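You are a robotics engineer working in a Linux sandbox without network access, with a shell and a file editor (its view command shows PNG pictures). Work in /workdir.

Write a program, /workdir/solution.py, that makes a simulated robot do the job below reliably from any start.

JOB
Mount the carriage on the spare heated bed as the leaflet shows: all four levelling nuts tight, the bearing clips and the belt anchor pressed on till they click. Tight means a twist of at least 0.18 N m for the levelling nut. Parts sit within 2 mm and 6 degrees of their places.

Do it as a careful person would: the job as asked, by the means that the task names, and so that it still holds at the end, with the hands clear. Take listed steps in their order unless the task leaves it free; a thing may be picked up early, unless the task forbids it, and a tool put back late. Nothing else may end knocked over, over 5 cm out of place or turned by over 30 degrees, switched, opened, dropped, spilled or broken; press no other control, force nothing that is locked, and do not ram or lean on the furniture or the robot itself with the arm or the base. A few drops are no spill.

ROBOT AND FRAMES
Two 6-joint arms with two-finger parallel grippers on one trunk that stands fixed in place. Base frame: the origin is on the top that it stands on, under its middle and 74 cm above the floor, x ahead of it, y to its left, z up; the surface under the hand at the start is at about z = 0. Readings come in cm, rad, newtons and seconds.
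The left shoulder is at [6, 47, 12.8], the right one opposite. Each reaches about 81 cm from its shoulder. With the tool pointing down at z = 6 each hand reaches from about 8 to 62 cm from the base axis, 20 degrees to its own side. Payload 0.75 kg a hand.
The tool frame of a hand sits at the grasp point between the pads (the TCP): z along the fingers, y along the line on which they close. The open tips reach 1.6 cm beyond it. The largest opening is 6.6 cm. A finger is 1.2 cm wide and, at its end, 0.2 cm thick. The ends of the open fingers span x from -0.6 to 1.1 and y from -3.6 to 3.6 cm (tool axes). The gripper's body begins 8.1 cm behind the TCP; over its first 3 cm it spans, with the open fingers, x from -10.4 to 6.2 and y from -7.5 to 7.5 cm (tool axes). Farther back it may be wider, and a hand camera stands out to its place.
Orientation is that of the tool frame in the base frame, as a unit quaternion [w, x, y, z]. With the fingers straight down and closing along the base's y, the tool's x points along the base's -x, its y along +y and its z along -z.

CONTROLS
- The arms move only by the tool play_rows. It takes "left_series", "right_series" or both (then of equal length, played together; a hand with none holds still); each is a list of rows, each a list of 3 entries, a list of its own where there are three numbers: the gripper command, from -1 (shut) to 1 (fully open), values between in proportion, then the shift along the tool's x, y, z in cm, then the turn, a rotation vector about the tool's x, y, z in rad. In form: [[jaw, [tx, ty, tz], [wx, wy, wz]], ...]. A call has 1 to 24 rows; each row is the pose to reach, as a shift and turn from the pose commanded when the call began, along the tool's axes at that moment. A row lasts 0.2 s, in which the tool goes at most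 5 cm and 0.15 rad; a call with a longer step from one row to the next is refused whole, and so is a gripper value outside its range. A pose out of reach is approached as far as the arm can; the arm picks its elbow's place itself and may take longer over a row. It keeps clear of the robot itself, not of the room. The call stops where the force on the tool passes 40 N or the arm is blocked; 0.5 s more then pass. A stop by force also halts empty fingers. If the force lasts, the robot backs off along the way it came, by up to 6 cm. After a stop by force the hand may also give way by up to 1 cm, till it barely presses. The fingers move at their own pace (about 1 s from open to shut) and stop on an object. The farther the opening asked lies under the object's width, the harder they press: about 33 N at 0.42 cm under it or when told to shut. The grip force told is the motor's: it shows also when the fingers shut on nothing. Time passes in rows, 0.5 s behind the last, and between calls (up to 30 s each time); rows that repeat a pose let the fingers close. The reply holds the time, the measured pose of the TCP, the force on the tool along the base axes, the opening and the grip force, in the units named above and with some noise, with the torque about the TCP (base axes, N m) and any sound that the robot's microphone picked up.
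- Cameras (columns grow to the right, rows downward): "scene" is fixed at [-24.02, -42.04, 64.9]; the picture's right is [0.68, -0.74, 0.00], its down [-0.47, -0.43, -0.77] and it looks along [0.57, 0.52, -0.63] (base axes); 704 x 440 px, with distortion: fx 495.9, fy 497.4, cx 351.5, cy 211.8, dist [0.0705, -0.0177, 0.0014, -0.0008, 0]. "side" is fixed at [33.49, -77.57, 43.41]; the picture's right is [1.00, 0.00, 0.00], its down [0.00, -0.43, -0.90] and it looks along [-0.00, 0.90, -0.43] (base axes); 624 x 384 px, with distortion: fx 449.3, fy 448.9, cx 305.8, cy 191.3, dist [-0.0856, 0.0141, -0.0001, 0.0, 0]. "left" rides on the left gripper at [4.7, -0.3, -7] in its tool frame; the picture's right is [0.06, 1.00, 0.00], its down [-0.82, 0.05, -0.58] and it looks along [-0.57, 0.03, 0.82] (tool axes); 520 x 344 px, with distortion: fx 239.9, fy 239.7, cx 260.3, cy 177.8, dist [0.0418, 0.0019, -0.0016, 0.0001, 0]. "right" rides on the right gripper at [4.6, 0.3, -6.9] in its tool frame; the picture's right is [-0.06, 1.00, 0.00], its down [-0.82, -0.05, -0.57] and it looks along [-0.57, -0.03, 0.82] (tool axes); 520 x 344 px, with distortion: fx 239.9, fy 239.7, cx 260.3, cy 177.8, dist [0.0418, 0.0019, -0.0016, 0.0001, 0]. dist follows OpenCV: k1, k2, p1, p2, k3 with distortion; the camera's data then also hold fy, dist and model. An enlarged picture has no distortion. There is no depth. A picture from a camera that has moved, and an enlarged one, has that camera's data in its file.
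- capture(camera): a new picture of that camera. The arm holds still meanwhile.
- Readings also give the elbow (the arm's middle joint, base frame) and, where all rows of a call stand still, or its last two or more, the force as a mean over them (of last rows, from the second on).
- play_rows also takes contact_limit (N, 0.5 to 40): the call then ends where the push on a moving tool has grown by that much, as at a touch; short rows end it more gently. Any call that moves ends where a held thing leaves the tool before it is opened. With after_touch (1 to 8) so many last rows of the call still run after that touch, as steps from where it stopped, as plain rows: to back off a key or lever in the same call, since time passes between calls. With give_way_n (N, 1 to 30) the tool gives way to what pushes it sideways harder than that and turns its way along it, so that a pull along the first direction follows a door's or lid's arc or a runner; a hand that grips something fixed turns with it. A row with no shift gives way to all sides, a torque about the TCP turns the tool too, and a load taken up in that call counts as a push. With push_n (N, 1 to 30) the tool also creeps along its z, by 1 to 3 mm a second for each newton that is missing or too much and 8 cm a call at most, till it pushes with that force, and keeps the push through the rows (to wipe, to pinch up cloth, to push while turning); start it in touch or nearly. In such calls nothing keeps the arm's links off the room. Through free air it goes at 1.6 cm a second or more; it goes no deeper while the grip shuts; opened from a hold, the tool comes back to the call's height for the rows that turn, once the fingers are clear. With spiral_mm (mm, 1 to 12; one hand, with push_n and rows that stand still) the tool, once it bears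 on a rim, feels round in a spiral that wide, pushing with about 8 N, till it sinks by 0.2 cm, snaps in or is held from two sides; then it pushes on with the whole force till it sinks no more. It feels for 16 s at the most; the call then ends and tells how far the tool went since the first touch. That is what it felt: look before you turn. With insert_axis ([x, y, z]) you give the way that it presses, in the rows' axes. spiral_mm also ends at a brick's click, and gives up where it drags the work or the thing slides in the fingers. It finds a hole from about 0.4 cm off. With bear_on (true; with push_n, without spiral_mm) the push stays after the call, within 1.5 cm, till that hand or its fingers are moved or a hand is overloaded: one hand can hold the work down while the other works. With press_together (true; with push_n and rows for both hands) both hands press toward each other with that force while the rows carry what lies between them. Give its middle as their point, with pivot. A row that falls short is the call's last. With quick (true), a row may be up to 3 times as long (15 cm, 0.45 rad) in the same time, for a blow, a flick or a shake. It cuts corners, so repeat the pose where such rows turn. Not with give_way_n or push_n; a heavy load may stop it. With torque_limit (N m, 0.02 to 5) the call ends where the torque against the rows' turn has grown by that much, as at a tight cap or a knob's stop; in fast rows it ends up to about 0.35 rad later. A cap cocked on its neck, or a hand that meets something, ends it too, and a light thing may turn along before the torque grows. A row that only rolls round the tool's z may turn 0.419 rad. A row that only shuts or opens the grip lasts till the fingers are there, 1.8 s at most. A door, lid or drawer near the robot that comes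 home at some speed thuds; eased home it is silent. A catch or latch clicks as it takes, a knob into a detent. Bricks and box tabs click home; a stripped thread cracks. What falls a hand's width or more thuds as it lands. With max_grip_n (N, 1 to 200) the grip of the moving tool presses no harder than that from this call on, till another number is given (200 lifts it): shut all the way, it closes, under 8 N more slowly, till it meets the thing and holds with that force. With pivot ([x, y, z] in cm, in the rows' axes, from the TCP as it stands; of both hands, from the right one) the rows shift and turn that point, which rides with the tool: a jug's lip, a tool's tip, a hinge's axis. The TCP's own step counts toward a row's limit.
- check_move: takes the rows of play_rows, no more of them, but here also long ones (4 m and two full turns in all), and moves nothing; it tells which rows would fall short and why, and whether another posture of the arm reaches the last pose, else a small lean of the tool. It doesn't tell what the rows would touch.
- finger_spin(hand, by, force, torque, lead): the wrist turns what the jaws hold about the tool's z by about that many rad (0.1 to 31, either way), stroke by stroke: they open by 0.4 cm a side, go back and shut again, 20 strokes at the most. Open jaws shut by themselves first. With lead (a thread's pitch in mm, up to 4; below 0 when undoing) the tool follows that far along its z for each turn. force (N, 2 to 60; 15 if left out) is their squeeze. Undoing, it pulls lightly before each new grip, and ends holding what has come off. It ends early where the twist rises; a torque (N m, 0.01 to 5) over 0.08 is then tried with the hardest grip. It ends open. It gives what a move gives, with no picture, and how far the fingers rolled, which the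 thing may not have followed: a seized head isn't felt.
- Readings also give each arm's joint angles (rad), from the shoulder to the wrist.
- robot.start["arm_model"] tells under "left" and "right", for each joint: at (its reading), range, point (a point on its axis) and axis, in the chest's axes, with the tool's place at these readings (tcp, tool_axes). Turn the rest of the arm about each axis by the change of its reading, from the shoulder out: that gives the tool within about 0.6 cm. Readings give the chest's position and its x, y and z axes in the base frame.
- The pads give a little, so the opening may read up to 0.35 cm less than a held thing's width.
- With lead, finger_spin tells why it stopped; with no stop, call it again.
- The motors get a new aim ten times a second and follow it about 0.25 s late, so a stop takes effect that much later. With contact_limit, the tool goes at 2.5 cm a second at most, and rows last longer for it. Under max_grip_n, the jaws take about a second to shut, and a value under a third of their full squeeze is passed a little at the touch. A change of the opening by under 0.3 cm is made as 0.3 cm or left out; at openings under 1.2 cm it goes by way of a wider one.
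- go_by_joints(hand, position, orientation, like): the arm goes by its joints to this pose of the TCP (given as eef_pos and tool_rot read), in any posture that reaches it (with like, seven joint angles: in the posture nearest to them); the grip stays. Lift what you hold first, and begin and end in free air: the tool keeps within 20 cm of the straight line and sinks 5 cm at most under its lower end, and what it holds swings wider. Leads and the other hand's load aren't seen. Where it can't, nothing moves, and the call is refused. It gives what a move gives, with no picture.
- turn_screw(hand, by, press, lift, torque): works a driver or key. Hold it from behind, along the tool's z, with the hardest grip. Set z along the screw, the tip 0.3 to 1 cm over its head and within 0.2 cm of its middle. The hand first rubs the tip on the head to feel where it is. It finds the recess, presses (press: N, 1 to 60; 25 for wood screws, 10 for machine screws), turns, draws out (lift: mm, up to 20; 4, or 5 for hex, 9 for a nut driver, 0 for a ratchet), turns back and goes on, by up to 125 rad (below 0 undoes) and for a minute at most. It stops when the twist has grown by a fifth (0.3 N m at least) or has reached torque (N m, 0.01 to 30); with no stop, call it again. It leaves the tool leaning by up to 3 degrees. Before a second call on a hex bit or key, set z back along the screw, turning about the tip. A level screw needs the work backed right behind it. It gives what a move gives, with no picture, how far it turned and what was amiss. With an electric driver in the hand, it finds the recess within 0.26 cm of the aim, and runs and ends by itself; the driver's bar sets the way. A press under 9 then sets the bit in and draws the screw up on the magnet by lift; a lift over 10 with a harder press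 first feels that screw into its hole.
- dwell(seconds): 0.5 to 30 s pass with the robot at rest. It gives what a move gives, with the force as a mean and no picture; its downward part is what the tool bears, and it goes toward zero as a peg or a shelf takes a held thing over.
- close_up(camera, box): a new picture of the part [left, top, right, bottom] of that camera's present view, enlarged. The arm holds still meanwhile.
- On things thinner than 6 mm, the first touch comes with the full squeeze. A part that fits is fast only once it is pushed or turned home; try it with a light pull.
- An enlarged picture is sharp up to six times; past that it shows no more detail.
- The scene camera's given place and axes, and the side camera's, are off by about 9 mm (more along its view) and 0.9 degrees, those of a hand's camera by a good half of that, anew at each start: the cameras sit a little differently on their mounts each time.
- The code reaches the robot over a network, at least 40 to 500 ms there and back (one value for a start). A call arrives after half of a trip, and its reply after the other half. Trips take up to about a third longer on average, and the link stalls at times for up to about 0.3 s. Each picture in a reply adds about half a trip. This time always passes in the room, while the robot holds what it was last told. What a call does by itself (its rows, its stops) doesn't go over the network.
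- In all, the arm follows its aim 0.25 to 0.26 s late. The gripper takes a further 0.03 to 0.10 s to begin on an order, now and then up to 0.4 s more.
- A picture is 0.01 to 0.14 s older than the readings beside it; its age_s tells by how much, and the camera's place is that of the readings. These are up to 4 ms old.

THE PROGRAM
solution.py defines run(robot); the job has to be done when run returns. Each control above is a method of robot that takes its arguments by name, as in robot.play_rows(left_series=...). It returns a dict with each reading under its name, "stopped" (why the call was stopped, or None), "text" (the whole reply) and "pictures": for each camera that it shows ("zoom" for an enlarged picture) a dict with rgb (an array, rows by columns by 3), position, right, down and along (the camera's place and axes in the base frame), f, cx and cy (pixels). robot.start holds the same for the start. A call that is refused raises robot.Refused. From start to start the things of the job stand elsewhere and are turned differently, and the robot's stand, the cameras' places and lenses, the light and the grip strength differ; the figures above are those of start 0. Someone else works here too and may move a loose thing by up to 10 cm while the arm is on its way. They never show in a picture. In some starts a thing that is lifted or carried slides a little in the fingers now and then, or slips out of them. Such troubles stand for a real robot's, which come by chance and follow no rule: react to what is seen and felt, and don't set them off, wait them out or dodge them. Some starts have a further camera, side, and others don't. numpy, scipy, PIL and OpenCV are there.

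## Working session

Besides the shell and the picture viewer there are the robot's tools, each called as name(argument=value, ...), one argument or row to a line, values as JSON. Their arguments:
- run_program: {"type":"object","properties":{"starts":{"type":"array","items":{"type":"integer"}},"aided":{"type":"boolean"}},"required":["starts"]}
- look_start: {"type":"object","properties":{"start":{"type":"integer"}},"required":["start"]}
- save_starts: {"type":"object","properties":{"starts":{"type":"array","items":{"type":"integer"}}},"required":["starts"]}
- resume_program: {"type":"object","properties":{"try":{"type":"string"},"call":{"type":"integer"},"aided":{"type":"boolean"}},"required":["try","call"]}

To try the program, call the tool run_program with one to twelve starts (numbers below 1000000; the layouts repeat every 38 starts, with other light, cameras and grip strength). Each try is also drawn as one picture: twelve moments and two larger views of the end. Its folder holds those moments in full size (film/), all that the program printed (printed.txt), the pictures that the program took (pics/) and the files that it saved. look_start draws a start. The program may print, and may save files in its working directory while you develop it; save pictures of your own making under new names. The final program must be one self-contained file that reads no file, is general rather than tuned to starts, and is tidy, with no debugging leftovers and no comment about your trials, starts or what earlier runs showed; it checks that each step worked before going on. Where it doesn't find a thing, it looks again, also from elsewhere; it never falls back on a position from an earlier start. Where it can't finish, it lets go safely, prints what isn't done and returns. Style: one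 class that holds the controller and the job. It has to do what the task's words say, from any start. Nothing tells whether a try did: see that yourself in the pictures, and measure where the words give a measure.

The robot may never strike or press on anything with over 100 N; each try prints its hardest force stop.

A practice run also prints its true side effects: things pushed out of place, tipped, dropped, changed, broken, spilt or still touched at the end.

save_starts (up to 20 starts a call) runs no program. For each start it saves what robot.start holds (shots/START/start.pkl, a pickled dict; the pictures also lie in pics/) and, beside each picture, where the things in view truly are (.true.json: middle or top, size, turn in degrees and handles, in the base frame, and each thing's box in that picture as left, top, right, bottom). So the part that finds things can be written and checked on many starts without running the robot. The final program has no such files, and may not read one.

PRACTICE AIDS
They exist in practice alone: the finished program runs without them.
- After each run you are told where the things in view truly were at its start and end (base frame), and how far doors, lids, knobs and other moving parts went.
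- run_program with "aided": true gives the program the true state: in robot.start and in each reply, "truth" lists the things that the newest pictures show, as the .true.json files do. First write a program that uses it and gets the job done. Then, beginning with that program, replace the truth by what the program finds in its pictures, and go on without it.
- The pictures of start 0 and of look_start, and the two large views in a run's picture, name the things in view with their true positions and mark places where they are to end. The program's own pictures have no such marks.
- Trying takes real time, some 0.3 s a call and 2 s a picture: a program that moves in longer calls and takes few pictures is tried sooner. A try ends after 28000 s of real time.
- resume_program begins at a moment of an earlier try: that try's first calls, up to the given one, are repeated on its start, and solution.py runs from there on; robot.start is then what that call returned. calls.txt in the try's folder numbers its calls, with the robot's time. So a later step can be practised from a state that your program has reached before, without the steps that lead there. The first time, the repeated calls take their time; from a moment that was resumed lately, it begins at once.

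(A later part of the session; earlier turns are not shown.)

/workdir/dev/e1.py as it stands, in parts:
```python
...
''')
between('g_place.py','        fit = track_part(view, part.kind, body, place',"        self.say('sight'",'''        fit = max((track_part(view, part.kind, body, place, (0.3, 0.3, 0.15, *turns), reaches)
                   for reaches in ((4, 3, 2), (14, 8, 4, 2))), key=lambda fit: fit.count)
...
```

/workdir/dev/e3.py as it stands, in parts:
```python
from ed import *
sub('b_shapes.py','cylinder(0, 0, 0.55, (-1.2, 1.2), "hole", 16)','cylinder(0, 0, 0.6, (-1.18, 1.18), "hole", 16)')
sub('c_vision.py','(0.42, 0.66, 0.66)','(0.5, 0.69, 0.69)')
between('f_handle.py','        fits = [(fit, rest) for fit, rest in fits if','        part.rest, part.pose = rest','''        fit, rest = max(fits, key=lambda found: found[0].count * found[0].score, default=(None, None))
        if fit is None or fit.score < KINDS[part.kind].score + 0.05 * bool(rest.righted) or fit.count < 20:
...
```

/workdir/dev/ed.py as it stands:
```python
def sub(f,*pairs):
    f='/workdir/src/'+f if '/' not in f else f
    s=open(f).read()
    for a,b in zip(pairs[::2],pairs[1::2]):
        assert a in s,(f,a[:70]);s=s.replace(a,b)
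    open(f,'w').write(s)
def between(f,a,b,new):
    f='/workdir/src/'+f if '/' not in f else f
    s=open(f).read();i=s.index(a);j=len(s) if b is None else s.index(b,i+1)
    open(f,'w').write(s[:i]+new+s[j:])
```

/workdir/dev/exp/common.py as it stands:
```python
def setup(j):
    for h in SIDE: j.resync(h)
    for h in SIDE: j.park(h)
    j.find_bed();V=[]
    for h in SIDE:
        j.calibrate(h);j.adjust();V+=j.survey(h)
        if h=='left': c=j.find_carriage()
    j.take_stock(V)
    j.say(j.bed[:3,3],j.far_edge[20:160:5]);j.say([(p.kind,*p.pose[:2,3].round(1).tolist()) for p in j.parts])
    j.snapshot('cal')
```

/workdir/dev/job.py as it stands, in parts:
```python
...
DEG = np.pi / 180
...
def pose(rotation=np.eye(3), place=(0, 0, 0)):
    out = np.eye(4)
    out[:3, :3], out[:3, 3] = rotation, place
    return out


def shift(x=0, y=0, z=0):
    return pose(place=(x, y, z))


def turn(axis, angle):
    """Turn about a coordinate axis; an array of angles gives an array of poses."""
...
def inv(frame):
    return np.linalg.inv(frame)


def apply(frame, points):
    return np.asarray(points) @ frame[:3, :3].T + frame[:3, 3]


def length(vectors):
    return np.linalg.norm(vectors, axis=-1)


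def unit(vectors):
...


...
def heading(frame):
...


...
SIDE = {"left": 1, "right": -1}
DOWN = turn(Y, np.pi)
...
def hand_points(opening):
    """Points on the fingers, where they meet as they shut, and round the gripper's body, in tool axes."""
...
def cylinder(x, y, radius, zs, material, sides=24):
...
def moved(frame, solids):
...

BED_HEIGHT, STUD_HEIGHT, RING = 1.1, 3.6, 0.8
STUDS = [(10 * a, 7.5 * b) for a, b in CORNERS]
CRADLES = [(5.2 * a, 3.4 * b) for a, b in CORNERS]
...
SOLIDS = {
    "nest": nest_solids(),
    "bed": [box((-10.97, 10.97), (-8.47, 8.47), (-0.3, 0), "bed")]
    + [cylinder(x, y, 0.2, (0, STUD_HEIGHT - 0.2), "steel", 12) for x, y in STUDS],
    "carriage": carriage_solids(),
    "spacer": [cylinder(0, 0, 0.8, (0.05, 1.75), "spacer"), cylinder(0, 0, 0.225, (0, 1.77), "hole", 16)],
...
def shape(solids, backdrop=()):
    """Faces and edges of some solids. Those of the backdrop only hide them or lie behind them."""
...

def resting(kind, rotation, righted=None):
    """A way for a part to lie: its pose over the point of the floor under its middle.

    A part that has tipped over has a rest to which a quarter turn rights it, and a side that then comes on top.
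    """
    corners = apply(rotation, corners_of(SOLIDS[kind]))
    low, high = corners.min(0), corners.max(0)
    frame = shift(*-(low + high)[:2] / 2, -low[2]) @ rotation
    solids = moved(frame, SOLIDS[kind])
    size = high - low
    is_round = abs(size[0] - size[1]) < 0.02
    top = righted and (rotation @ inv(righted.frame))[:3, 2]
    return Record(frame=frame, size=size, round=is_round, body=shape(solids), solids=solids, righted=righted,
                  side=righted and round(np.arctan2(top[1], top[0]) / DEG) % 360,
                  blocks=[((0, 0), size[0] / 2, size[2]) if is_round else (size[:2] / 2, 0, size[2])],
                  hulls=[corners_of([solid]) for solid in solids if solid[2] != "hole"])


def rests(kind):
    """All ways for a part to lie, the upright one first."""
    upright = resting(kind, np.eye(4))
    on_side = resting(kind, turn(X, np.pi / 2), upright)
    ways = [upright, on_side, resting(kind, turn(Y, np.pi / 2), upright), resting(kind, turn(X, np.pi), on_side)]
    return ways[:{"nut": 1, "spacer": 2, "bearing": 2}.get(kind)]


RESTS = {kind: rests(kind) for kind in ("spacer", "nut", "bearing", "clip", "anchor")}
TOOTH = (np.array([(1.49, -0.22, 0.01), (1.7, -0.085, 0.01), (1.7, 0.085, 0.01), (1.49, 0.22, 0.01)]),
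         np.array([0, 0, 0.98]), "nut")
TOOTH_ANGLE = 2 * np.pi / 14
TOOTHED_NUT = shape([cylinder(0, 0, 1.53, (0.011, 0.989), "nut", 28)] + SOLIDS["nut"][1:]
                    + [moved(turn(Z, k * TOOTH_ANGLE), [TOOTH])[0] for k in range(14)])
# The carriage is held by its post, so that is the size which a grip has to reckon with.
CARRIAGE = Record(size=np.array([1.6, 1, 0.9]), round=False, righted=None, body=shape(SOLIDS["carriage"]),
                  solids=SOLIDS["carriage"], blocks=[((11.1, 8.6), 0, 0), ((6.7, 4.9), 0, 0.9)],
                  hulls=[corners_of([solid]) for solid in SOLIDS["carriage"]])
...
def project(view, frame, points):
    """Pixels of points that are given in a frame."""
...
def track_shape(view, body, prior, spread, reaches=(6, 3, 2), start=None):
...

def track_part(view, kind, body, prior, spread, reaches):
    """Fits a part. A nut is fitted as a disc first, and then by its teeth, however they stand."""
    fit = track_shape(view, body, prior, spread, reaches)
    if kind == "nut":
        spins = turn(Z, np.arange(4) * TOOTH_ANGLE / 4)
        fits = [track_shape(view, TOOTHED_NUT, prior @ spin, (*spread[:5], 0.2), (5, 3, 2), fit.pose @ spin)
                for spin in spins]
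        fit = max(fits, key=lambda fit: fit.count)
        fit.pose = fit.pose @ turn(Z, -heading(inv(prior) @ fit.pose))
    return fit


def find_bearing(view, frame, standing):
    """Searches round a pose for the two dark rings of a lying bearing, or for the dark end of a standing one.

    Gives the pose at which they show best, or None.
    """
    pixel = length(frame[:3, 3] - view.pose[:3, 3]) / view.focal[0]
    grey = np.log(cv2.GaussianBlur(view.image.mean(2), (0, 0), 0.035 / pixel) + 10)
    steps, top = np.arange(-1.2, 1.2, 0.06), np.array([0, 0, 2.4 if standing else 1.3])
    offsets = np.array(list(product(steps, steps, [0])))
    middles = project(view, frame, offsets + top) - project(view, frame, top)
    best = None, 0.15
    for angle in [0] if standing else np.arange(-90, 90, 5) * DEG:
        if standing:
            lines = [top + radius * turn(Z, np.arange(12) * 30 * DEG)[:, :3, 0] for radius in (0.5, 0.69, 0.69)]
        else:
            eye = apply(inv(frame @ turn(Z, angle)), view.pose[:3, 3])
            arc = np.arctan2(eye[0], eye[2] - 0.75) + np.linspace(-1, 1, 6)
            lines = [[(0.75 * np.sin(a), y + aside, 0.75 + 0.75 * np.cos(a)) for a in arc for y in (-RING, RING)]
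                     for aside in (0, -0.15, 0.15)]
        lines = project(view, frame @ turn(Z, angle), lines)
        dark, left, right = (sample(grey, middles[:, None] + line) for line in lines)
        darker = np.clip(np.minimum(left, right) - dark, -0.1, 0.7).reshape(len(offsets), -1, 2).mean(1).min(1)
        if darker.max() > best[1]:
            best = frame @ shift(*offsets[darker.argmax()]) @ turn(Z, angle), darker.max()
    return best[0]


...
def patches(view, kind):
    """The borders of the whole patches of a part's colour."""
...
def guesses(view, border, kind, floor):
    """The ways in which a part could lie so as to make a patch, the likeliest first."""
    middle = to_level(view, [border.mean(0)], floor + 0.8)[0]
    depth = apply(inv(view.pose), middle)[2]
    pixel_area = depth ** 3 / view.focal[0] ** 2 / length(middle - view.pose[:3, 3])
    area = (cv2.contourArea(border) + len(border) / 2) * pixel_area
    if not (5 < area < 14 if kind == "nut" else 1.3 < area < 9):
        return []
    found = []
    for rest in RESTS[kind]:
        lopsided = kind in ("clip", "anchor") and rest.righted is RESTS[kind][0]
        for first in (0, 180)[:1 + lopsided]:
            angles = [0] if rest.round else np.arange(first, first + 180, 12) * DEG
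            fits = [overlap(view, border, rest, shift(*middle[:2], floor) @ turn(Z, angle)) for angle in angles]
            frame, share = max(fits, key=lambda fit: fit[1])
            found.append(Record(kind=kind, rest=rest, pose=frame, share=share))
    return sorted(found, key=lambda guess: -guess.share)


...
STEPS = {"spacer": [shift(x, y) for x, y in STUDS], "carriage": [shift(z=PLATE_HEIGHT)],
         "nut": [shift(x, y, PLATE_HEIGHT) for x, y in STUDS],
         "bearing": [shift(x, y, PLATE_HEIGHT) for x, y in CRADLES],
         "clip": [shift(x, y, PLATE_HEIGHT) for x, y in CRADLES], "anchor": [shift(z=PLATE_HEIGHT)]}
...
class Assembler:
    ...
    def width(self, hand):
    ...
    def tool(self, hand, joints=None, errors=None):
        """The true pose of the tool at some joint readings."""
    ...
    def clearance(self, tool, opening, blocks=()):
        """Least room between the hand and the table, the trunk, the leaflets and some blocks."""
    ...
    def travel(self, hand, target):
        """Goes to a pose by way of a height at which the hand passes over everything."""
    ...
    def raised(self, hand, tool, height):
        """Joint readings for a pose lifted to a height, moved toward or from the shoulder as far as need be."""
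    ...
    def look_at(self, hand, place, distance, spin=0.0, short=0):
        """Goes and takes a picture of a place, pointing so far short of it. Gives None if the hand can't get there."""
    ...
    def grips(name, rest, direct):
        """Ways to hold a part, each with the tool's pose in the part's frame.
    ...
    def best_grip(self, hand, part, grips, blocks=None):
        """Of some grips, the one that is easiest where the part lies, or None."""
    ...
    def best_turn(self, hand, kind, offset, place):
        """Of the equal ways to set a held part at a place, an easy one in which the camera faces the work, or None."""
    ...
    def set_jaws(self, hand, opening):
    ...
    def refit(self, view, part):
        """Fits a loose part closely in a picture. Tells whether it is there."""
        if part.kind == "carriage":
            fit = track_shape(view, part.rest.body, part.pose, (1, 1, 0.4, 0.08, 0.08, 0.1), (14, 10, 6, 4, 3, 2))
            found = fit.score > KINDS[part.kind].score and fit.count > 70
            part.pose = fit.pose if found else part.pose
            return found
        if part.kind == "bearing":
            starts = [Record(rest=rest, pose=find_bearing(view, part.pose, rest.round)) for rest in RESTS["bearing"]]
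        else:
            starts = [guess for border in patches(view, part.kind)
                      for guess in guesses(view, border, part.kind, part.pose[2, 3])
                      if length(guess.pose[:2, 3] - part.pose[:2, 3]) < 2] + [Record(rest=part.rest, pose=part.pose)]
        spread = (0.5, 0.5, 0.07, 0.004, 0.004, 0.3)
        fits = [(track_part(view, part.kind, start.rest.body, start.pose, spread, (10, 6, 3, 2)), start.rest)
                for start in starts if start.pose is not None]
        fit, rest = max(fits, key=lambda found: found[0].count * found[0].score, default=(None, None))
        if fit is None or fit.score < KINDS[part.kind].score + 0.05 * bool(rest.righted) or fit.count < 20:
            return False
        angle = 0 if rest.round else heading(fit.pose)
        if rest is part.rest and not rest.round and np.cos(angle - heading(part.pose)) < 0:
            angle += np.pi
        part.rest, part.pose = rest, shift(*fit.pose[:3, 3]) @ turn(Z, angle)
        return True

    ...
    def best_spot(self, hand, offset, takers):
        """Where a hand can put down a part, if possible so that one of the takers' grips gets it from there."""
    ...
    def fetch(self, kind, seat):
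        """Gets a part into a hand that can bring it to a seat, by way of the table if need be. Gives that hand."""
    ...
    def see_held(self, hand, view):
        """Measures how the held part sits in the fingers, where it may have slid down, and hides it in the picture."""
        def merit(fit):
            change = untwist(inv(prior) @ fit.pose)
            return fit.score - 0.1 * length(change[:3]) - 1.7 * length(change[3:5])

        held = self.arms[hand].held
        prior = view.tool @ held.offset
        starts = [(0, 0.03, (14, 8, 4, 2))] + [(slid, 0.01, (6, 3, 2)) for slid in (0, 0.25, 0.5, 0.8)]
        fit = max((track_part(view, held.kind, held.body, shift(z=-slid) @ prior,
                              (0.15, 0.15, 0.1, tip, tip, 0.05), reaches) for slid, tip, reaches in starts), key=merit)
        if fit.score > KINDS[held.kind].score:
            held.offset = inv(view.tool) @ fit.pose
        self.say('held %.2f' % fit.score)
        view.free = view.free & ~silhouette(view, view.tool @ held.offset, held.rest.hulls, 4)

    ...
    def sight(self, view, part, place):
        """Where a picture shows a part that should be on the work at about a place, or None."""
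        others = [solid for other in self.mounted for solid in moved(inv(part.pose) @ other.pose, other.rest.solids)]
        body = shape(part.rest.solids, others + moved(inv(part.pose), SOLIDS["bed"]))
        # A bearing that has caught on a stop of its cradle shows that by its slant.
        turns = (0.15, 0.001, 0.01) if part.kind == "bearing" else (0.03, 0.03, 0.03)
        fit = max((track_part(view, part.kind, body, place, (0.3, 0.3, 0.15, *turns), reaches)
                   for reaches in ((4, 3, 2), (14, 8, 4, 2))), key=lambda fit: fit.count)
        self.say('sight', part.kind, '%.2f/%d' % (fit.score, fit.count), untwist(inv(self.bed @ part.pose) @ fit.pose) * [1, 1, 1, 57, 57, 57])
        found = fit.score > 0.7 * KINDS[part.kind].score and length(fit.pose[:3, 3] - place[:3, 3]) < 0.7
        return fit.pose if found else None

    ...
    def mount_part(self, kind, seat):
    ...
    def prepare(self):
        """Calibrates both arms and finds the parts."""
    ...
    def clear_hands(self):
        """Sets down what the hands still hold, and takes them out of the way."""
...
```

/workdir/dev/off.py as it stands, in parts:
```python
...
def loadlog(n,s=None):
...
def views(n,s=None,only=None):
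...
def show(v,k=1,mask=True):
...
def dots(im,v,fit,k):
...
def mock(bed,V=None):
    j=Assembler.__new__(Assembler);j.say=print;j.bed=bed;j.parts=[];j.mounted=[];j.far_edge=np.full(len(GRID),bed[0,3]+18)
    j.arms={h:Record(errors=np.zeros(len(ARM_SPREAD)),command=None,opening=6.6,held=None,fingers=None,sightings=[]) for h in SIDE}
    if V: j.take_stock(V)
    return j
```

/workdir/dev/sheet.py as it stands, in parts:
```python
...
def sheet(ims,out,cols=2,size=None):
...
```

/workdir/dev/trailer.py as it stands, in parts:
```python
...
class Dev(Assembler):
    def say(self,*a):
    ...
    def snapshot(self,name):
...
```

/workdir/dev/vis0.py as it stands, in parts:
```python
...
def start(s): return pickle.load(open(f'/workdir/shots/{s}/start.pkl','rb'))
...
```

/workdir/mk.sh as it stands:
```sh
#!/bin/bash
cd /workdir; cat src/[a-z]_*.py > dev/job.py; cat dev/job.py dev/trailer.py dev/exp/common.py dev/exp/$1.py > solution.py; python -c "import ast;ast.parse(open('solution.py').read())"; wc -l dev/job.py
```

View /workdir/v/a.png

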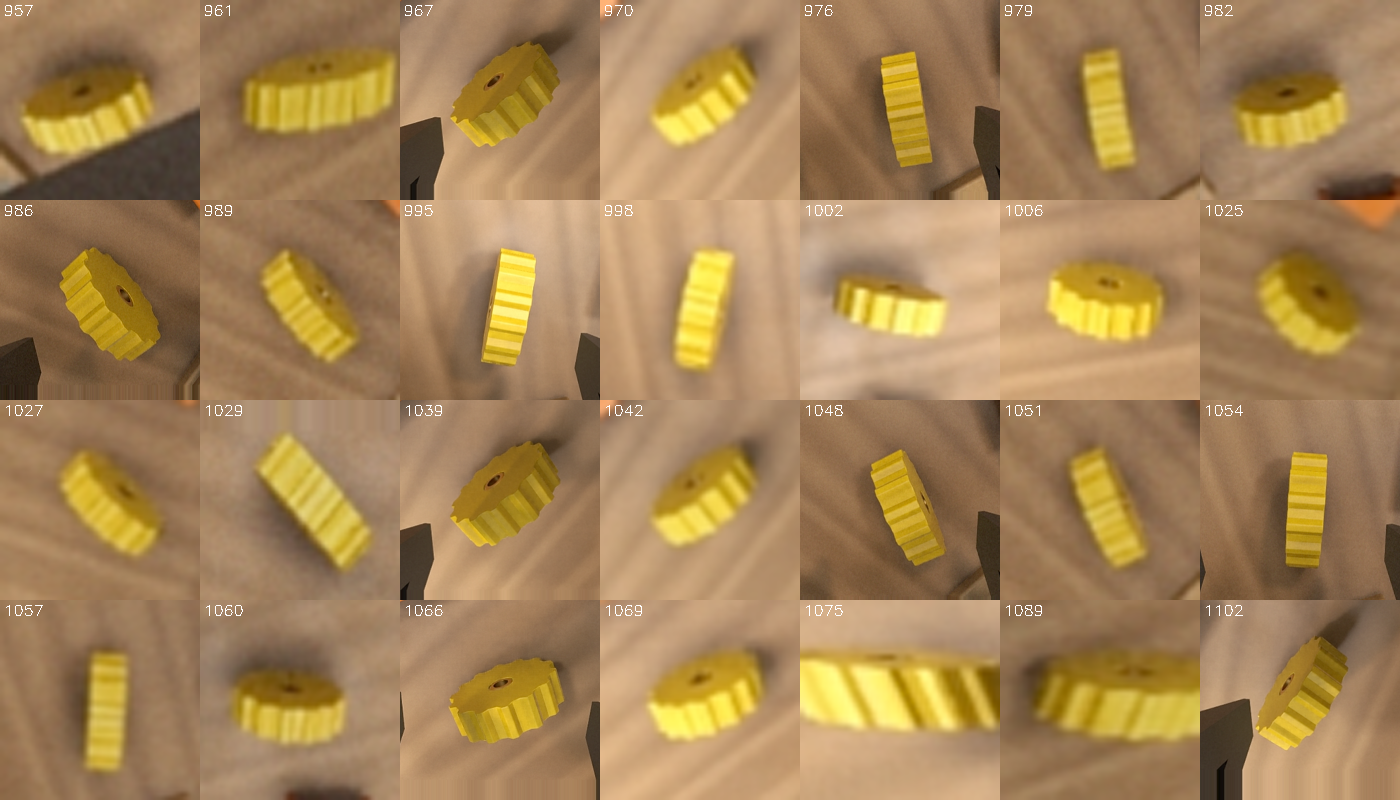

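```bash
cd /workdir/dev && cat exp/e8.py | cut -c1-220; cat > e_fix.py <<'EOF'
from ed import *
sub('b_shapes.py', '''    return ways[:{"nut": 1, "spacer": 2, "bearing": 2}.get(kind)]
''', '''    return ways[:2] if upright.round or kind == "bearing" else ways
''', '''TOOTHED_NUT = shape([cylinder(0, 0, 1.53, (0.011, 0.989), "nut", 28)] + SOLIDS["nut"][1:]
                    + [moved(turn(Z, k * TOOTH_ANGLE), [TOOTH])[0] for k in range(14)])
''', '''TOOTHED = ([cylinder(0, 0, 1.53, (0.011, 0.989), "nut", 28)] + SOLIDS["nut"][1:]
           + [moved(turn(Z, k * TOOTH_ANGLE), [TOOTH])[0] for k in range(14)])
TOOTHED_NUT, (FLAT_NUT, NUT_ON_RIM) = shape(TOOTHED), RESTS["nut"]
NUT_ON_RIM.body = shape(moved(NUT_ON_RIM.frame, TOOTHED))
''')
sub('c_vision.py', '''def track_part(view, kind, body, prior, spread, reaches):
    """Fits a part. A nut is fitted as a disc first, and then by its teeth, however they stand."""
    fit = track_shape(view, body, prior, spread, reaches)
    if kind == "nut":
''', '''def track_part(view, rest, body, prior, spread, reaches):
    """Fits a part. A flat nut is fitted as a disc first, and then by its teeth, however they stand."""
    fit = track_shape(view, body, prior, spread, reaches)
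    if rest is FLAT_NUT:
''', '(5 < area < 14 if kind == "nut"', '(3 < area < 14 if kind == "nut"')
sub('f_handle.py', 'track_part(view, part.kind, start.rest.body', 'track_part(view, start.rest, start.rest.body',
 'track_part(view, held.kind, held.body', 'track_part(view, held.rest, held.body')
sub('g_place.py', 'track_part(view, part.kind, body', 'track_part(view, part.rest, body')
EOF
python e_fix.py; cd ..; cat src/[a-z]_*.py > dev/job.py; cd dev; cat > rim.py <<'EOF'
from off import *
print({k:len(v) for k,v in RESTS.items()}, NUT_ON_RIM.size, NUT_ON_RIM.side)
L=loadlog(50,238)
bed=[e['bed'] for e in L if e.get('tag')=='look'][-1]
j=mock(bed)
for v in views(50,238,[957,961,967,970,976,979,982,986,995,1002,1039,1048,1054,1066,1102]):
    part=Record(kind='nut',rest=FLAT_NUT,pose=shift(26.6,-8.2,0))
    G=[g for b in patches(v,'nut') for g in guesses(v,b,'nut',0) if length(g.pose[:2,3]-(26.4,-8.5))<2]
    fits=[track_part(v,g.rest,g.rest.body,g.pose,(0.5,0.5,0.07,0.004,0.004,0.3),(10,6,3,2)) for g in G]
    ok=j.refit(v,part)
    print(v.n,'%.0f'%v.focal[0],[(g.rest.round,round(g.share,2),round(f.score,2),int(f.count)) for g,f in zip(G,fits)].__repr__().replace('np.float64','').replace('np.',''),ok,part.pose[:3,3],round(heading(part.pose)*57.3))
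EOF
OMP_NUM_THREADS=1 python rim.py
```

```text
def experiment(j):
    j.prepare()
    for seat in STEPS['spacer']: j.mount_part('spacer',seat)
    j.snapshot('sp')
    orig=j.carry_level;x,y=j.bed[:2,3]
    drops=[(0,0,0.2),(1,7,0.6),(0,16,0.1),(-1.5,1,1.3)] if j.robot.start['left_eef_pos'][0]!=33.01 else [(0,22,0),(0,12,0.2),(2,-1,0.8),(0.5,0.5,0.05)]
    def carry(hand,start,goal):
        if not drops: return orig(hand,start,goal)
        dx,dy,a=drops.pop(0);held=j.arms[hand].held
        orig(hand,start,shift(x,y,8.6)@turn(Z,heading(goal)+a))
        j.line(hand,shift(dx,dy)@j.tool(hand))
        j.arms[hand].held=None;j.set_jaws(hand,2.5);j.arms[hand].held=held
        j.say('DROP',dx,dy,a)
        raise InterruptedError('dropped')
    j.carry_level=carry
    of=j.find_carriage
    def fc(*a):
        of(*a);p=j.loose('carriage')[0];j.say('FOUND',untwist(p.pose)*[1,1,1,57,57,57],tilt(p.pose)*57)
    j.find_carriage=fc
    j.mount_part('carriage',STEPS['carriage'][0])
    j.carry_level=orig
    og=j.grip_nut;count={'n':0,'nut':None}
    def grip_nut(hand,nut,place):
        p=og(hand,nut,place)
        if count['nut'] is not nut: count.update(n=0,nut=nut)
        count['n']+=1
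        if count['n']==4 and p is not None:
            k=sum(m.kind=='nut' for m in j.mounted)
            out=unit((p[:3,3]-j.bed[:3,3])*(1,1,0));way=turn(Z,(0.9,-0.9,1.57,0)[k])[:3,:3]@out
            j.say('INDUCE',k)
            t=j.tool(hand);j.line(hand,shift(z=1.4)@t,speed=3);j.line(hand,shift(*1.5*way+(0,0,1.4))@t,speed=3)
            j.say('lifted',j.tool(hand)[:3,3]-t[:3,3])
            j.feel_down(hand,np.eye(4),t[2,3]);j.relax(hand)
            j.say('rests',j.tool(hand)[:3,3]-t[:3,3])
            p=og(hand,nut,shift(*j.tool(hand)[:3,3]-t[:3,3])@p)
        return p
    j.grip_nut=grip_nut
    for seat in STEPS['nut']: j.mount_part('nut',seat)
    j.clear_hands()
{'spacer': 2, 'nut': 2, 'bearing': 2, 'clip': 4, 'anchor': 4} [3.35 1.   3.35] 270
957 240 [] False [26.6 -8.2  0. ] 0
961 240 [(False_, (0.91), (0.94), 46), (True_, (0.6), (0.36), 24)] True [26.42 -8.07  0.  ] 66
967 605 [(False_, (0.94), (0.32), 72), (True_, (0.71), (0.09), 24)] False [26.6 -8.2  0. ] 0
970 240 [(False_, (0.91), (0.92), 49), (True_, (0.63), (0.35), 24)] True [26.38 -8.34 -0.  ] 67
976 604 [(False_, (0.89), (0.58), 82), (True_, (0.45), (0.09), 28)] True [26.35 -8.13  0.03] 68
979 240 [(False_, (0.88), (1.0), 25), (True_, (0.46), (0.32), 21)] True [26.35 -8.09  0.  ] 67
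982 240 [(False_, (0.85), (0.91), 50), (True_, (0.61), (0.23), 16)] True [26.31 -8.09 -0.  ] 70
986 605 [(False_, (0.93), (0.34), 72), (True_, (0.72), (0.18), 54)] False [26.6 -8.2  0. ] 0
995 604 [(False_, (0.88), (0.8), 120), (True_, (0.46), (0.07), 19)] True [26.23 -8.28  0.05] 67
1002 240 [(False_, (0.77), (0.92), 37), (True_, (0.42), (0.32), 22)] True [26.34 -8.18 -0.  ] 68
1039 605 [(False_, (0.93), (0.3), 66), (True_, (0.72), (0.09), 26)] False [26.6 -8.2  0. ] 0
1048 605 [(False_, (0.89), (0.63), 106), (True_, (0.53), (0.09), 28)] True [26.4  -8.05  0.02] 67
1054 604 [(False_, (0.85), (0.92), 107), (True_, (0.45), (0.09), 23)] True [26.31 -8.19  0.1 ] 67
1066 604 [(False_, (0.92), (0.29), 62), (True_, (0.73), (0.15), 40)] False [26.6 -8.2  0. ] 0
1102 605 [(False_, (0.9), (0.35), 74), (True_, (0.61), (0.11), 28)] False [26.6 -8.2  0. ] 0
```

```bash
cd /workdir/dev; cat > rim2.py <<'EOF'
from off import *
ims=[]
for v in views(50,238,[967,986,1066]):
    G=[g for b in patches(v,'nut') for g in guesses(v,b,'nut',0) if length(g.pose[:2,3]-(26.4,-8.5))<2]
    g=G[0];out=[]
    for k in range(4):
        body=shape(moved(NUT_ON_RIM.frame@turn(Z,k*TOOTH_ANGLE/4),TOOTHED))
        f=track_shape(v,body,g.pose,(0.5,0.5,0.07,0.004,0.004,0.3),(10,6,3,2));out.append('%.2f/%d'%(f.score,f.count))
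        if k in(0,2):
            im=show(v,3,False);dots(im,v,f,3);p=project(v,g.pose,np.array([0,0,1.7]))*3
            ims.append(cv2.getRectSubPix(im,(480,480),tuple(map(float,p))))
    print(v.n,out)
sheet(ims[::2]+ims[1::2],'/workdir/v/a.png',3)
EOF
OMP_NUM_THREADS=1 python rim2.py
```

```text
967 ['0.32/72', '0.71/168', '0.54/135', '0.31/66']
986 ['0.34/72', '0.69/147', '0.61/144', '0.42/106']
1066 ['0.29/62', '0.70/144', '0.60/131', '0.38/86']
```

View /workdir/v/a.png

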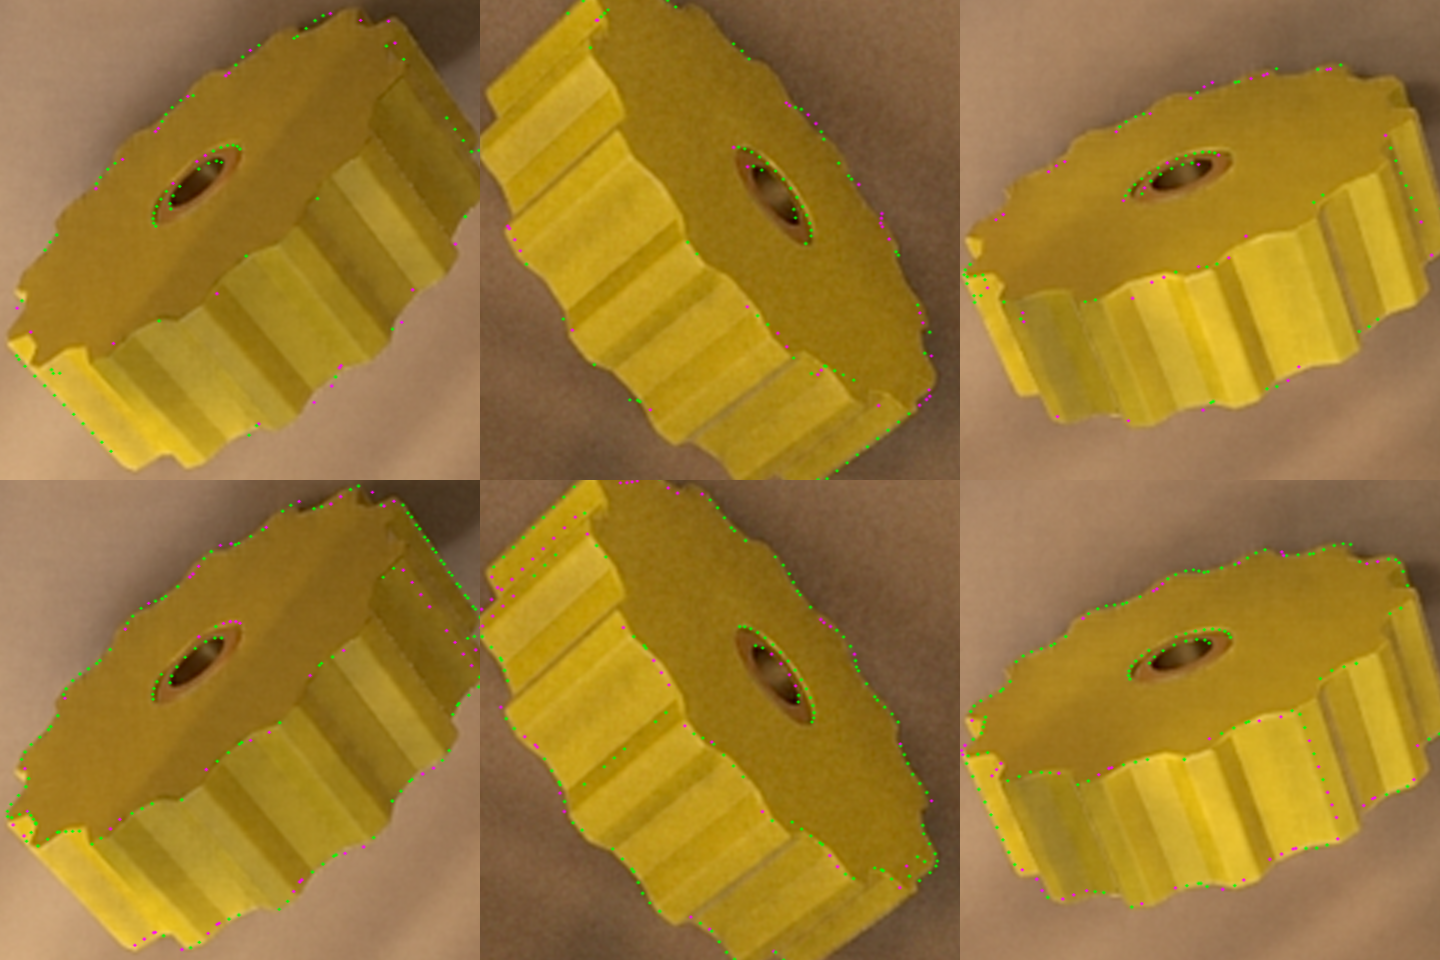

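```bash
cd /workdir/dev && cat > e_fix.py <<'EOF'
from ed import *
between('b_shapes.py','TOOTH = (np.array','# The carriage is held by its post','')
sub('b_shapes.py', '''def resting(kind, rotation, righted=None):
''', '''def toothed_nut():
    tooth = np.array([(1.49, -0.22, 0.01), (1.7, -0.085, 0.01), (1.7, 0.085, 0.01), (1.49, 0.22, 0.01)])
    teeth = [(apply(turn(Z, k * TOOTH_ANGLE), tooth), np.array([0, 0, 0.98]), "nut") for k in range(14)]
    return [cylinder(0, 0, 1.53, (0.011, 0.989), "nut", 28)] + SOLIDS["nut"][1:] + teeth


def resting(kind, rotation, righted=None):
''', 'BED_HEIGHT, STUD_HEIGHT, RING = 1.1, 3.6, 0.8\n', 'BED_HEIGHT, STUD_HEIGHT, RING, TOOTH_ANGLE = 1.1, 3.6, 0.8, 2 * np.pi / 14\n',
'''                  side=righted and round''', '''                  toothed=shape(moved(frame, toothed_nut())) if kind == "nut" else None,
                  side=righted and round''',
'''round=False, righted=None, body=shape(SOLIDS["carriage"]),
''', '''round=False, righted=None, toothed=None, body=shape(SOLIDS["carriage"]),
''')
between('c_vision.py','def track_part(','def find_bearing','''def track_part(view, rest, body, prior, spread, reaches):
    """Fits a part. A nut is fitted as a disc first, and then by its teeth, however they stand."""
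    def spun(angle):
        return rest.frame @ turn(Z, angle) @ inv(rest.frame)

    fit = track_shape(view, body, prior, spread, reaches)
    if rest.toothed:
        spread = np.maximum(spread, np.r_[0, 0, 0, 0.2 * np.abs(rest.frame[:3, 2])])
        fits = [track_shape(view, rest.toothed, prior @ spin, spread, (5, 3, 2), fit.pose @ spin)
                for spin in spun(np.arange(4) * TOOTH_ANGLE / 4)]
        fit = max(fits, key=lambda fit: fit.count)
        fit.pose = fit.pose @ spun(-heading(inv(prior @ rest.frame) @ fit.pose @ rest.frame))
    return fit


''')
EOF
python e_fix.py; cd ..; cat src/[a-z]_*.py > dev/job.py; cd dev; sed -i 's/NUT_ON_RIM/RESTS["nut"][1]/g; s/FLAT_NUT/RESTS["nut"][0]/g' rim.py; cat >> rim.py <<'EOF'
# can it be righted?
j.bare=np.ones((181,181),bool)
rest=RESTS['nut'][1]
for h in SIDE:
  for a in range(0,360,45):
    part=Record(kind='nut',rest=rest,pose=shift(26.4,-12.5)@turn(Z,a*DEG))
    g=j.best_grip(h,part,j.grips('nut',rest,True))
    m=j.best_grip(h,part,j.grips('nut',rest,False))
    if not g: print(h,a,None,m and m.style);continue
    off=inv(g.tool)@rest.frame@inv(rest.righted.frame)
    j.arms[h].held=Record(origin=np.eye(4)*0)
    spot=j.best_spot(h,off,{})
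    print(h,a,g.style,spot[:3,3],'lowest',apply(inv(off),hand_points(4.5))[:,2].min(),j.clearance(shift(20,0,0)@inv(off),4.5))
EOF
OMP_NUM_THREADS=1 python rim.py
```

```text
{'spacer': 2, 'nut': 2, 'bearing': 2, 'clip': 4, 'anchor': 4} [3.35 1.   3.35] 270
957 240 [] False [26.6 -8.2  0. ] 0
961 240 [(False_, (0.91), (0.91), 49), (True_, (0.6), (0.37), 25)] True [26.38 -8.04 -0.02] 67
967 605 [(False_, (0.94), (0.92), 224), (True_, (0.71), (0.09), 25)] True [26.36 -8.2   0.1 ] 67
970 240 [(False_, (0.91), (0.94), 50), (True_, (0.63), (0.34), 22)] True [26.35 -8.25  0.02] 69
976 604 [(False_, (0.89), (0.75), 94), (True_, (0.45), (0.09), 27)] True [26.37 -8.03 -0.01] 67
979 240 [(False_, (0.88), (1.0), 24), (True_, (0.46), (0.29), 20)] True [26.35 -8.09  0.  ] 67
982 240 [(False_, (0.85), (0.9), 52), (True_, (0.61), (0.25), 17)] True [26.31 -8.02  0.01] 68
986 605 [(False_, (0.93), (0.83), 176), (True_, (0.72), (0.18), 53)] True [26.35 -8.07  0.08] 67
995 604 [(False_, (0.88), (0.98), 157), (True_, (0.46), (0.08), 20)] True [26.27 -8.2   0.17] 67
1002 240 [(False_, (0.77), (0.97), 38), (True_, (0.42), (0.29), 20)] True [26.33 -8.18 -0.  ] 68
1039 605 [(False_, (0.93), (0.93), 224), (True_, (0.72), (0.09), 26)] True [26.36 -8.22  0.09] 67
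1048 605 [(False_, (0.89), (0.84), 130), (True_, (0.53), (0.09), 28)] True [26.37 -8.08  0.07] 67
1054 604 [(False_, (0.85), (0.95), 145), (True_, (0.45), (0.09), 23)] True [26.3  -8.08  0.08] 67
1066 604 [(False_, (0.92), (0.84), 180), (True_, (0.73), (0.14), 39)] True [26.42 -8.29  0.16] 67
1102 605 [(False_, (0.9), (0.97), 194), (True_, (0.61), (0.11), 29)] True [26.34 -8.23  0.09] 67Traceback (most recent call last):
  File "/workdir/dev/rim.py", line 18, in <module>
    g=j.best_grip(h,part,j.grips('nut',rest,True))
  File "/workdir/dev/job.py", line 1375, in best_grip
    best, failed = None, [(failure.hand, failure.style) for failure in self.failures_at(part)]
                                                                       ~~~~~~~~~~~~~~~~^^^^^^
  File "/workdir/dev/job.py", line 1369, in failures_at
    return [failure for failure in self.failures if length(failure.place - part.pose[:2, 3]) < 2.5]
                                   ^^^^^^^^^^^^^
AttributeError: 'Assembler' object has no attribute 'failures'. Did you mean: 'failures_at'?
```

```bash
cd /workdir/dev && sed -i 's/j.parts=\[\];j.mounted=\[\];/j.parts=[];j.mounted=[];j.failures=[];j.surveys=0;/' off.py && OMP_NUM_THREADS=1 python rim.py | tail -16
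```

```text
left 0 None (-20, 270)
left 45 None (-20, 270)
left 90 None None
left 135 None (30, 270)
left 180 None (-20, 90)
left 225 (38, 270) [20.  6.  0.] lowest 0.02719354783596617 0.32719354783596616
left 270 (38, 270) [0. 0. 0.] lowest -0.5908026234825234 -0.29080262348252345
left 315 None (30, 90)
right 0 (38, 270) [18. -4.  0.] lowest 0.02719354783596617 0.32719354783596616
right 45 (38, 270) [18. -4.  0.] lowest 0.02719354783596617 0.32719354783596616
right 90 (38, 270) [18. -4.  0.] lowest 0.02719354783596617 0.32719354783596616
right 135 None (0, 270)
right 180 None (0, 270)
right 225 (38, 270) [18. -4.  0.] lowest 0.02719354783596617 0.32719354783596616
right 270 (38, 270) [18. -4.  0.] lowest 0.02719354783596617 0.32719354783596616
right 315 (38, 270) [0. 0. 0.] lowest -0.5908026234825234 -0.29080262348252345
```

```bash
cd /workdir/dev && cat harness.py; cat > exp/e9.py <<'EOF'
def experiment(j):
    j.prepare()
    for kind in ('spacer','carriage'):
        for seat in STEPS[kind]: j.mount_part(kind,seat)
    j.snapshot('car')
    rng=np.random.default_rng(int(1000*j.bed[0,3]))
    for kind in ['nut','bearing','clip','anchor','clip','bearing','nut','bearing','clip','nut']:
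        try:
            seat=STEPS[kind][rng.integers(len(STEPS[kind]))]
            hand=j.fetch(kind,seat);held=j.arms[hand].held
            place=j.best_turn(hand,kind,held.offset,j.bed@seat)
            t=place@inv(held.offset);t[2,3]=10
            goal=j.tool(hand,j.raised(hand,t,0))
            back=unit((j.tool(hand)[:3,3]-goal[:3,3])*(1,1,0))*rng.uniform(0,7)
            j.travel(hand,shift(*back)@goal)
            j.arms[hand].held=None;j.set_jaws(hand,j.width(hand)+1.2);p=j.tool(hand)[:3,3]
            j.say('DROP',kind,apply(inv(j.bed),p))
            for spin in heading(j.tool(hand)@DOWN)+np.array([0,1.6,-1.6]):
                j.look_at(hand,p[:2],17,spin,4)
        except Exception as e: j.say('EXC',traceback.format_exc())
    j.clear_hands()
EOF
cd ..; ./mk.sh e9
```

```text
import pickle, time, numpy as np
class Logged:
    def __init__(s,robot):
        s._r=robot;s.start=robot.start;s.Refused=robot.Refused;s.log=[];s.n=0;s.t0=time.time()
    def __getattr__(s,name):
        f=getattr(s._r,name)
        def g(**kw):
            try: r=f(**kw)
            except s.Refused as e:
                s.log.append(dict(n=s.n,name=name,kw=kw,refused=str(e)));raise
            s.n+=1
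            rr={k:v for k,v in r.items() if k!='pictures'}
            rr['pictures']={c:{k:v for k,v in p.items() if k!='rgb'} for c,p in r.get('pictures',{}).items()}
            s.log.append(dict(n=s.n,name=name,kw=kw,r=rr,t=time.time()-s.t0));return r
        return g
    def note(s,tag,**kw): s.log.append(dict(n=s.n,name='note',tag=tag,**kw))
    def save(s): pickle.dump(s.log,open('log.pkl','wb'))
1907 dev/job.py
```

run_program(
  starts=[5,6,11,12],
  aided=true,
)

```text
start 5: the program ran to its end; ended at 1170 s after 688 calls; force stops 0; side effects: none; picture: runs/051_start5/film.png
truly, at the start (base frame, cm): bed carriage middle [28.6, 55.2, 1.8], turned 32.0 degrees; silicone spacer middle [25.3, -11.2, 0.9], turned 2.0 degrees; linear bearing middle [20.6, -7.7, 0.7], turned 94.0 degrees; silicone spacer middle [21.3, -2.5, 0.9], turned 163.0 degrees; linear bearing middle [40.8, 2.6, 0.7], turned -171.0 degrees; silicone spacer middle [24.9, -5.2, 0.9], turned -104.0 degrees; linear bearing middle [48.9, -19.2, 0.7], turned 32.0 degrees; silicone spacer middle [38.8, -21.7, 0.9], turned 6.0 degrees; linear bearing middle [8.7, -15.8, 0.7], turned -17.0 degrees; levelling nut middle [61.2, -10.2, 0.5], turned -121.0 degrees; levelling nut middle [41.4, -2.9, 0.5], turned 146.0 degrees; levelling nut middle [11.9, -22.6, 0.5], turned 144.0 degrees; levelling nut middle [44.5, 19.0, 0.5], turned -170.0 degrees; bearing clip middle [17.2, -11.6, 1.0], turned -11.0 degrees; bearing clip middle [35.6, 1.7, 1.0], turned 2.0 degrees; bearing clip middle [11.7, 13.2, 1.0], turned -64.0 degrees
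truly, at the end (base frame, cm): bed carriage middle [29.7, 18.1, 3.6], turned -90.0 degrees; silicone spacer middle [22.3, 8.1, 2.0], turned -9.0 degrees; linear bearing middle [33.4, 16.6, 2.3], turned -50.0 degrees; silicone spacer middle [37.3, 8.1, 2.0], turned -8.0 degrees; linear bearing middle [33.1, 7.8, 1.9], turned -32.0 degrees; silicone spacer middle [22.2, 28.0, 2.0], turned -64.0 degrees; linear bearing middle [31.0, 4.1, 0.7], turned 129.0 degrees; linear bearing middle [8.7, -15.8, 0.7], turned -17.0 degrees; levelling nut middle [61.2, -10.2, 0.5], turned -121.0 degrees; levelling nut middle [27.9, 2.1, 0.5], turned 9.0 degrees; levelling nut middle [33.5, 2.7, 0.5], turned 117.0 degrees; levelling nut middle [46.3, 10.6, 0.5], turned 170.0 degrees; bearing clip middle [29.9, 18.9, 4.7], turned -90.0 degrees; bearing clip middle [34.5, 8.4, 2.1], turned -88.0 degrees; bearing clip middle [23.1, 12.8, 4.1], turned 91.0 degrees; bearing clip middle [20.5, 1.8, 1.0], turned -7.0 degrees
press None stops None

start 6: the program ran to its end; ended at 1361 s after 732 calls; force stops 0; side effects: none; picture: runs/051_start6/film.png
truly, at the start (base frame, cm): bed carriage middle [34.2, 38.0, 1.9], turned 124.0 degrees; silicone spacer middle [22.7, 17.6, 0.9], turned 52.0 degrees; linear bearing middle [53.9, -23.7, 0.7], turned 61.0 degrees; silicone spacer middle [23.5, -10.2, 0.9], turned -13.0 degrees; linear bearing middle [49.1, 18.8, 0.7], turned 70.0 degrees; silicone spacer middle [22.9, -14.7, 0.9], turned 71.0 degrees; linear bearing middle [17.8, -6.5, 0.7], turned 21.0 degrees; silicone spacer middle [4.3, -12.5, 0.9], turned 179.0 degrees; linear bearing middle [50.2, -36.9, 0.7], turned -78.0 degrees; levelling nut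 middle [12.6, 7.4, 0.5], turned 178.0 degrees; levelling nut middle [43.7, -12.9, 0.5], turned 51.0 degrees; levelling nut middle [50.5, 9.5, 0.5], turned -50.0 degrees; levelling nut middle [50.9, -10.3, 0.5], turned 87.0 degrees; bearing clip middle [42.0, -19.5, 1.0], turned -135.0 degrees; bearing clip middle [48.5, 2.0, 1.0], turned 114.0 degrees; bearing clip middle [48.0, -30.9, 1.0], turned 107.0 degrees
truly, at the end (base frame, cm): bed carriage middle [34.8, 8.1, 3.6], turned 90.0 degrees; silicone spacer middle [27.2, 18.1, 2.0], turned -5.0 degrees; linear bearing middle [33.7, 10.6, 4.1], turned 90.0 degrees; silicone spacer middle [27.3, -2.0, 2.0], turned -7.0 degrees; linear bearing middle [33.9, 13.1, 4.2], turned 55.0 degrees; silicone spacer middle [42.3, -1.9, 2.0], turned 110.0 degrees; linear bearing middle [29.4, 11.3, 1.9], turned -78.0 degrees; silicone spacer middle [42.2, 18.0, 2.0], turned 172.0 degrees; linear bearing middle [50.2, -36.9, 0.7], turned -78.0 degrees; levelling nut middle [22.1, 14.9, 0.5], turned -165.0 degrees; levelling nut middle [30.4, -3.2, 1.9], turned 58.0 degrees; levelling nut middle [32.1, 17.8, 1.6], turned -88.0 degrees; levelling nut middle [50.9, -10.3, 0.5], turned 87.0 degrees; bearing clip middle [38.2, 2.9, 4.4], turned -89.0 degrees; bearing clip middle [48.5, 2.0, 1.0], turned 114.0 degrees; bearing clip middle [31.2, 1.4, 2.6], turned -73.0 degrees
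press None stops None

start 11: the program ran to its end; ended at 1322 s after 692 calls; force stops 0; side effects: none; picture: runs/051_start11/film.png
truly, at the start (base frame, cm): bed carriage middle [27.1, 41.3, 1.9], turned -15.0 degrees; silicone spacer middle [10.6, -15.0, 0.9], turned 44.0 degrees; linear bearing middle [47.7, -5.1, 0.7], turned -42.0 degrees; silicone spacer middle [17.0, 11.7, 0.9], turned -125.0 degrees; linear bearing middle [45.2, 16.9, 0.7], turned -16.0 degrees; silicone spacer middle [20.8, -8.3, 0.9], turned 23.0 degrees; linear bearing middle [11.9, 11.1, 0.7], turned 4.0 degrees; silicone spacer middle [15.9, -25.3, 0.9], turned -140.0 degrees; linear bearing middle [50.3, -18.7, 0.7], turned -97.0 degrees; levelling nut middle [45.9, 6.7, 0.5], turned -98.0 degrees; levelling nut middle [38.5, -12.4, 0.5], turned 77.0 degrees; levelling nut middle [15.3, 2.1, 0.5], turned 21.0 degrees; levelling nut middle [41.5, -2.6, 0.5], turned -2.0 degrees; bearing clip middle [53.1, -25.0, 1.0], turned -92.0 degrees; bearing clip middle [41.9, -18.6, 1.0], turned -19.0 degrees; bearing clip middle [24.1, -27.1, 1.0], turned 121.0 degrees
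truly, at the end (base frame, cm): bed carriage middle [29.7, 13.1, 3.6], turned -90.0 degrees; silicone spacer middle [22.2, 3.0, 2.0], turned 36.0 degrees; linear bearing middle [47.7, -5.1, 0.7], turned -42.0 degrees; silicone spacer middle [22.3, 23.1, 2.0], turned -84.0 degrees; linear bearing middle [32.2, 18.3, 4.3], turned 112.0 degrees; silicone spacer middle [37.2, 23.0, 2.0], turned -11.0 degrees; linear bearing middle [32.5, 7.8, 4.2], turned 91.0 degrees; silicone spacer middle [37.2, 3.0, 2.0], turned -127.0 degrees; linear bearing middle [30.1, 3.5, 1.9], turned -89.0 degrees; levelling nut middle [26.9, 22.6, 1.6], turned 100.0 degrees; levelling nut middle [39.7, -5.1, 1.0], turned 127.0 degrees; levelling nut middle [32.5, 22.2, 1.6], turned -149.0 degrees; levelling nut middle [41.5, -2.6, 0.5], turned -2.0 degrees; bearing clip middle [23.9, 4.5, 2.5], turned 112.0 degrees; bearing clip middle [41.9, -18.6, 1.0], turned -19.0 degrees; bearing clip middle [32.7, 6.4, 2.6], turned -90.0 degrees
press None stops None

start 12: the program ran to its end; ended at 1257 s after 695 calls; force stops 0; side effects: none; picture: runs/051_start12/film.png
truly, at the start (base frame, cm): bed carriage middle [35.5, 48.4, 1.8], turned -72.0 degrees; silicone spacer middle [27.2, -22.8, 0.9], turned 72.0 degrees; linear bearing middle [41.8, 13.6, 0.7], turned 94.0 degrees; silicone spacer middle [19.4, -23.3, 0.9], turned -59.0 degrees; linear bearing middle [42.5, 3.4, 0.7], turned -31.0 degrees; silicone spacer middle [21.3, -0.5, 0.9], turned -42.0 degrees; linear bearing middle [23.1, -4.7, 0.7], turned -1.0 degrees; silicone spacer middle [42.8, -23.2, 0.9], turned -20.0 degrees; linear bearing middle [23.1, -16.9, 0.7], turned 153.0 degrees; levelling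 nut middle [40.7, -4.3, 0.5], turned 47.0 degrees; levelling nut middle [32.3, 2.4, 0.5], turned -179.0 degrees; levelling nut middle [11.5, -5.5, 0.5], turned 36.0 degrees; levelling nut middle [13.1, 16.4, 0.5], turned -153.0 degrees; bearing clip middle [4.5, -8.6, 1.0], turned 93.0 degrees; bearing clip middle [17.6, 7.1, 1.0], turned 166.0 degrees; bearing clip middle [53.1, -3.7, 1.0], turned -165.0 degrees
truly, at the end (base frame, cm): bed carriage middle [29.7, 18.1, 3.6], turned -90.0 degrees; silicone spacer middle [37.2, 28.1, 2.0], turned 48.0 degrees; linear bearing middle [41.8, 15.4, 0.8], turned -86.0 degrees; silicone spacer middle [22.3, 28.0, 2.0], turned 22.0 degrees; linear bearing middle [46.1, 6.4, 0.8], turned 126.0 degrees; silicone spacer middle [37.2, 8.1, 2.0], turned 142.0 degrees; linear bearing middle [25.9, 10.4, 1.9], turned 95.0 degrees; silicone spacer middle [22.2, 8.0, 2.0], turned 8.0 degrees; linear bearing middle [27.1, 17.8, 1.9], turned -83.0 degrees; levelling nut middle [40.7, -4.3, 0.5], turned 47.0 degrees; levelling nut middle [36.1, 21.5, 3.8], turned 122.0 degrees; levelling nut middle [35.8, 26.0, 3.8], turned -15.0 degrees; levelling nut middle [32.4, 30.3, 1.6], turned -156.0 degrees; bearing clip middle [29.1, 6.6, 2.0], turned -171.0 degrees; bearing clip middle [24.8, -1.3, 0.8], turned 17.0 degrees; bearing clip middle [53.1, -3.7, 1.0], turned -165.0 degrees
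press None stops None
```

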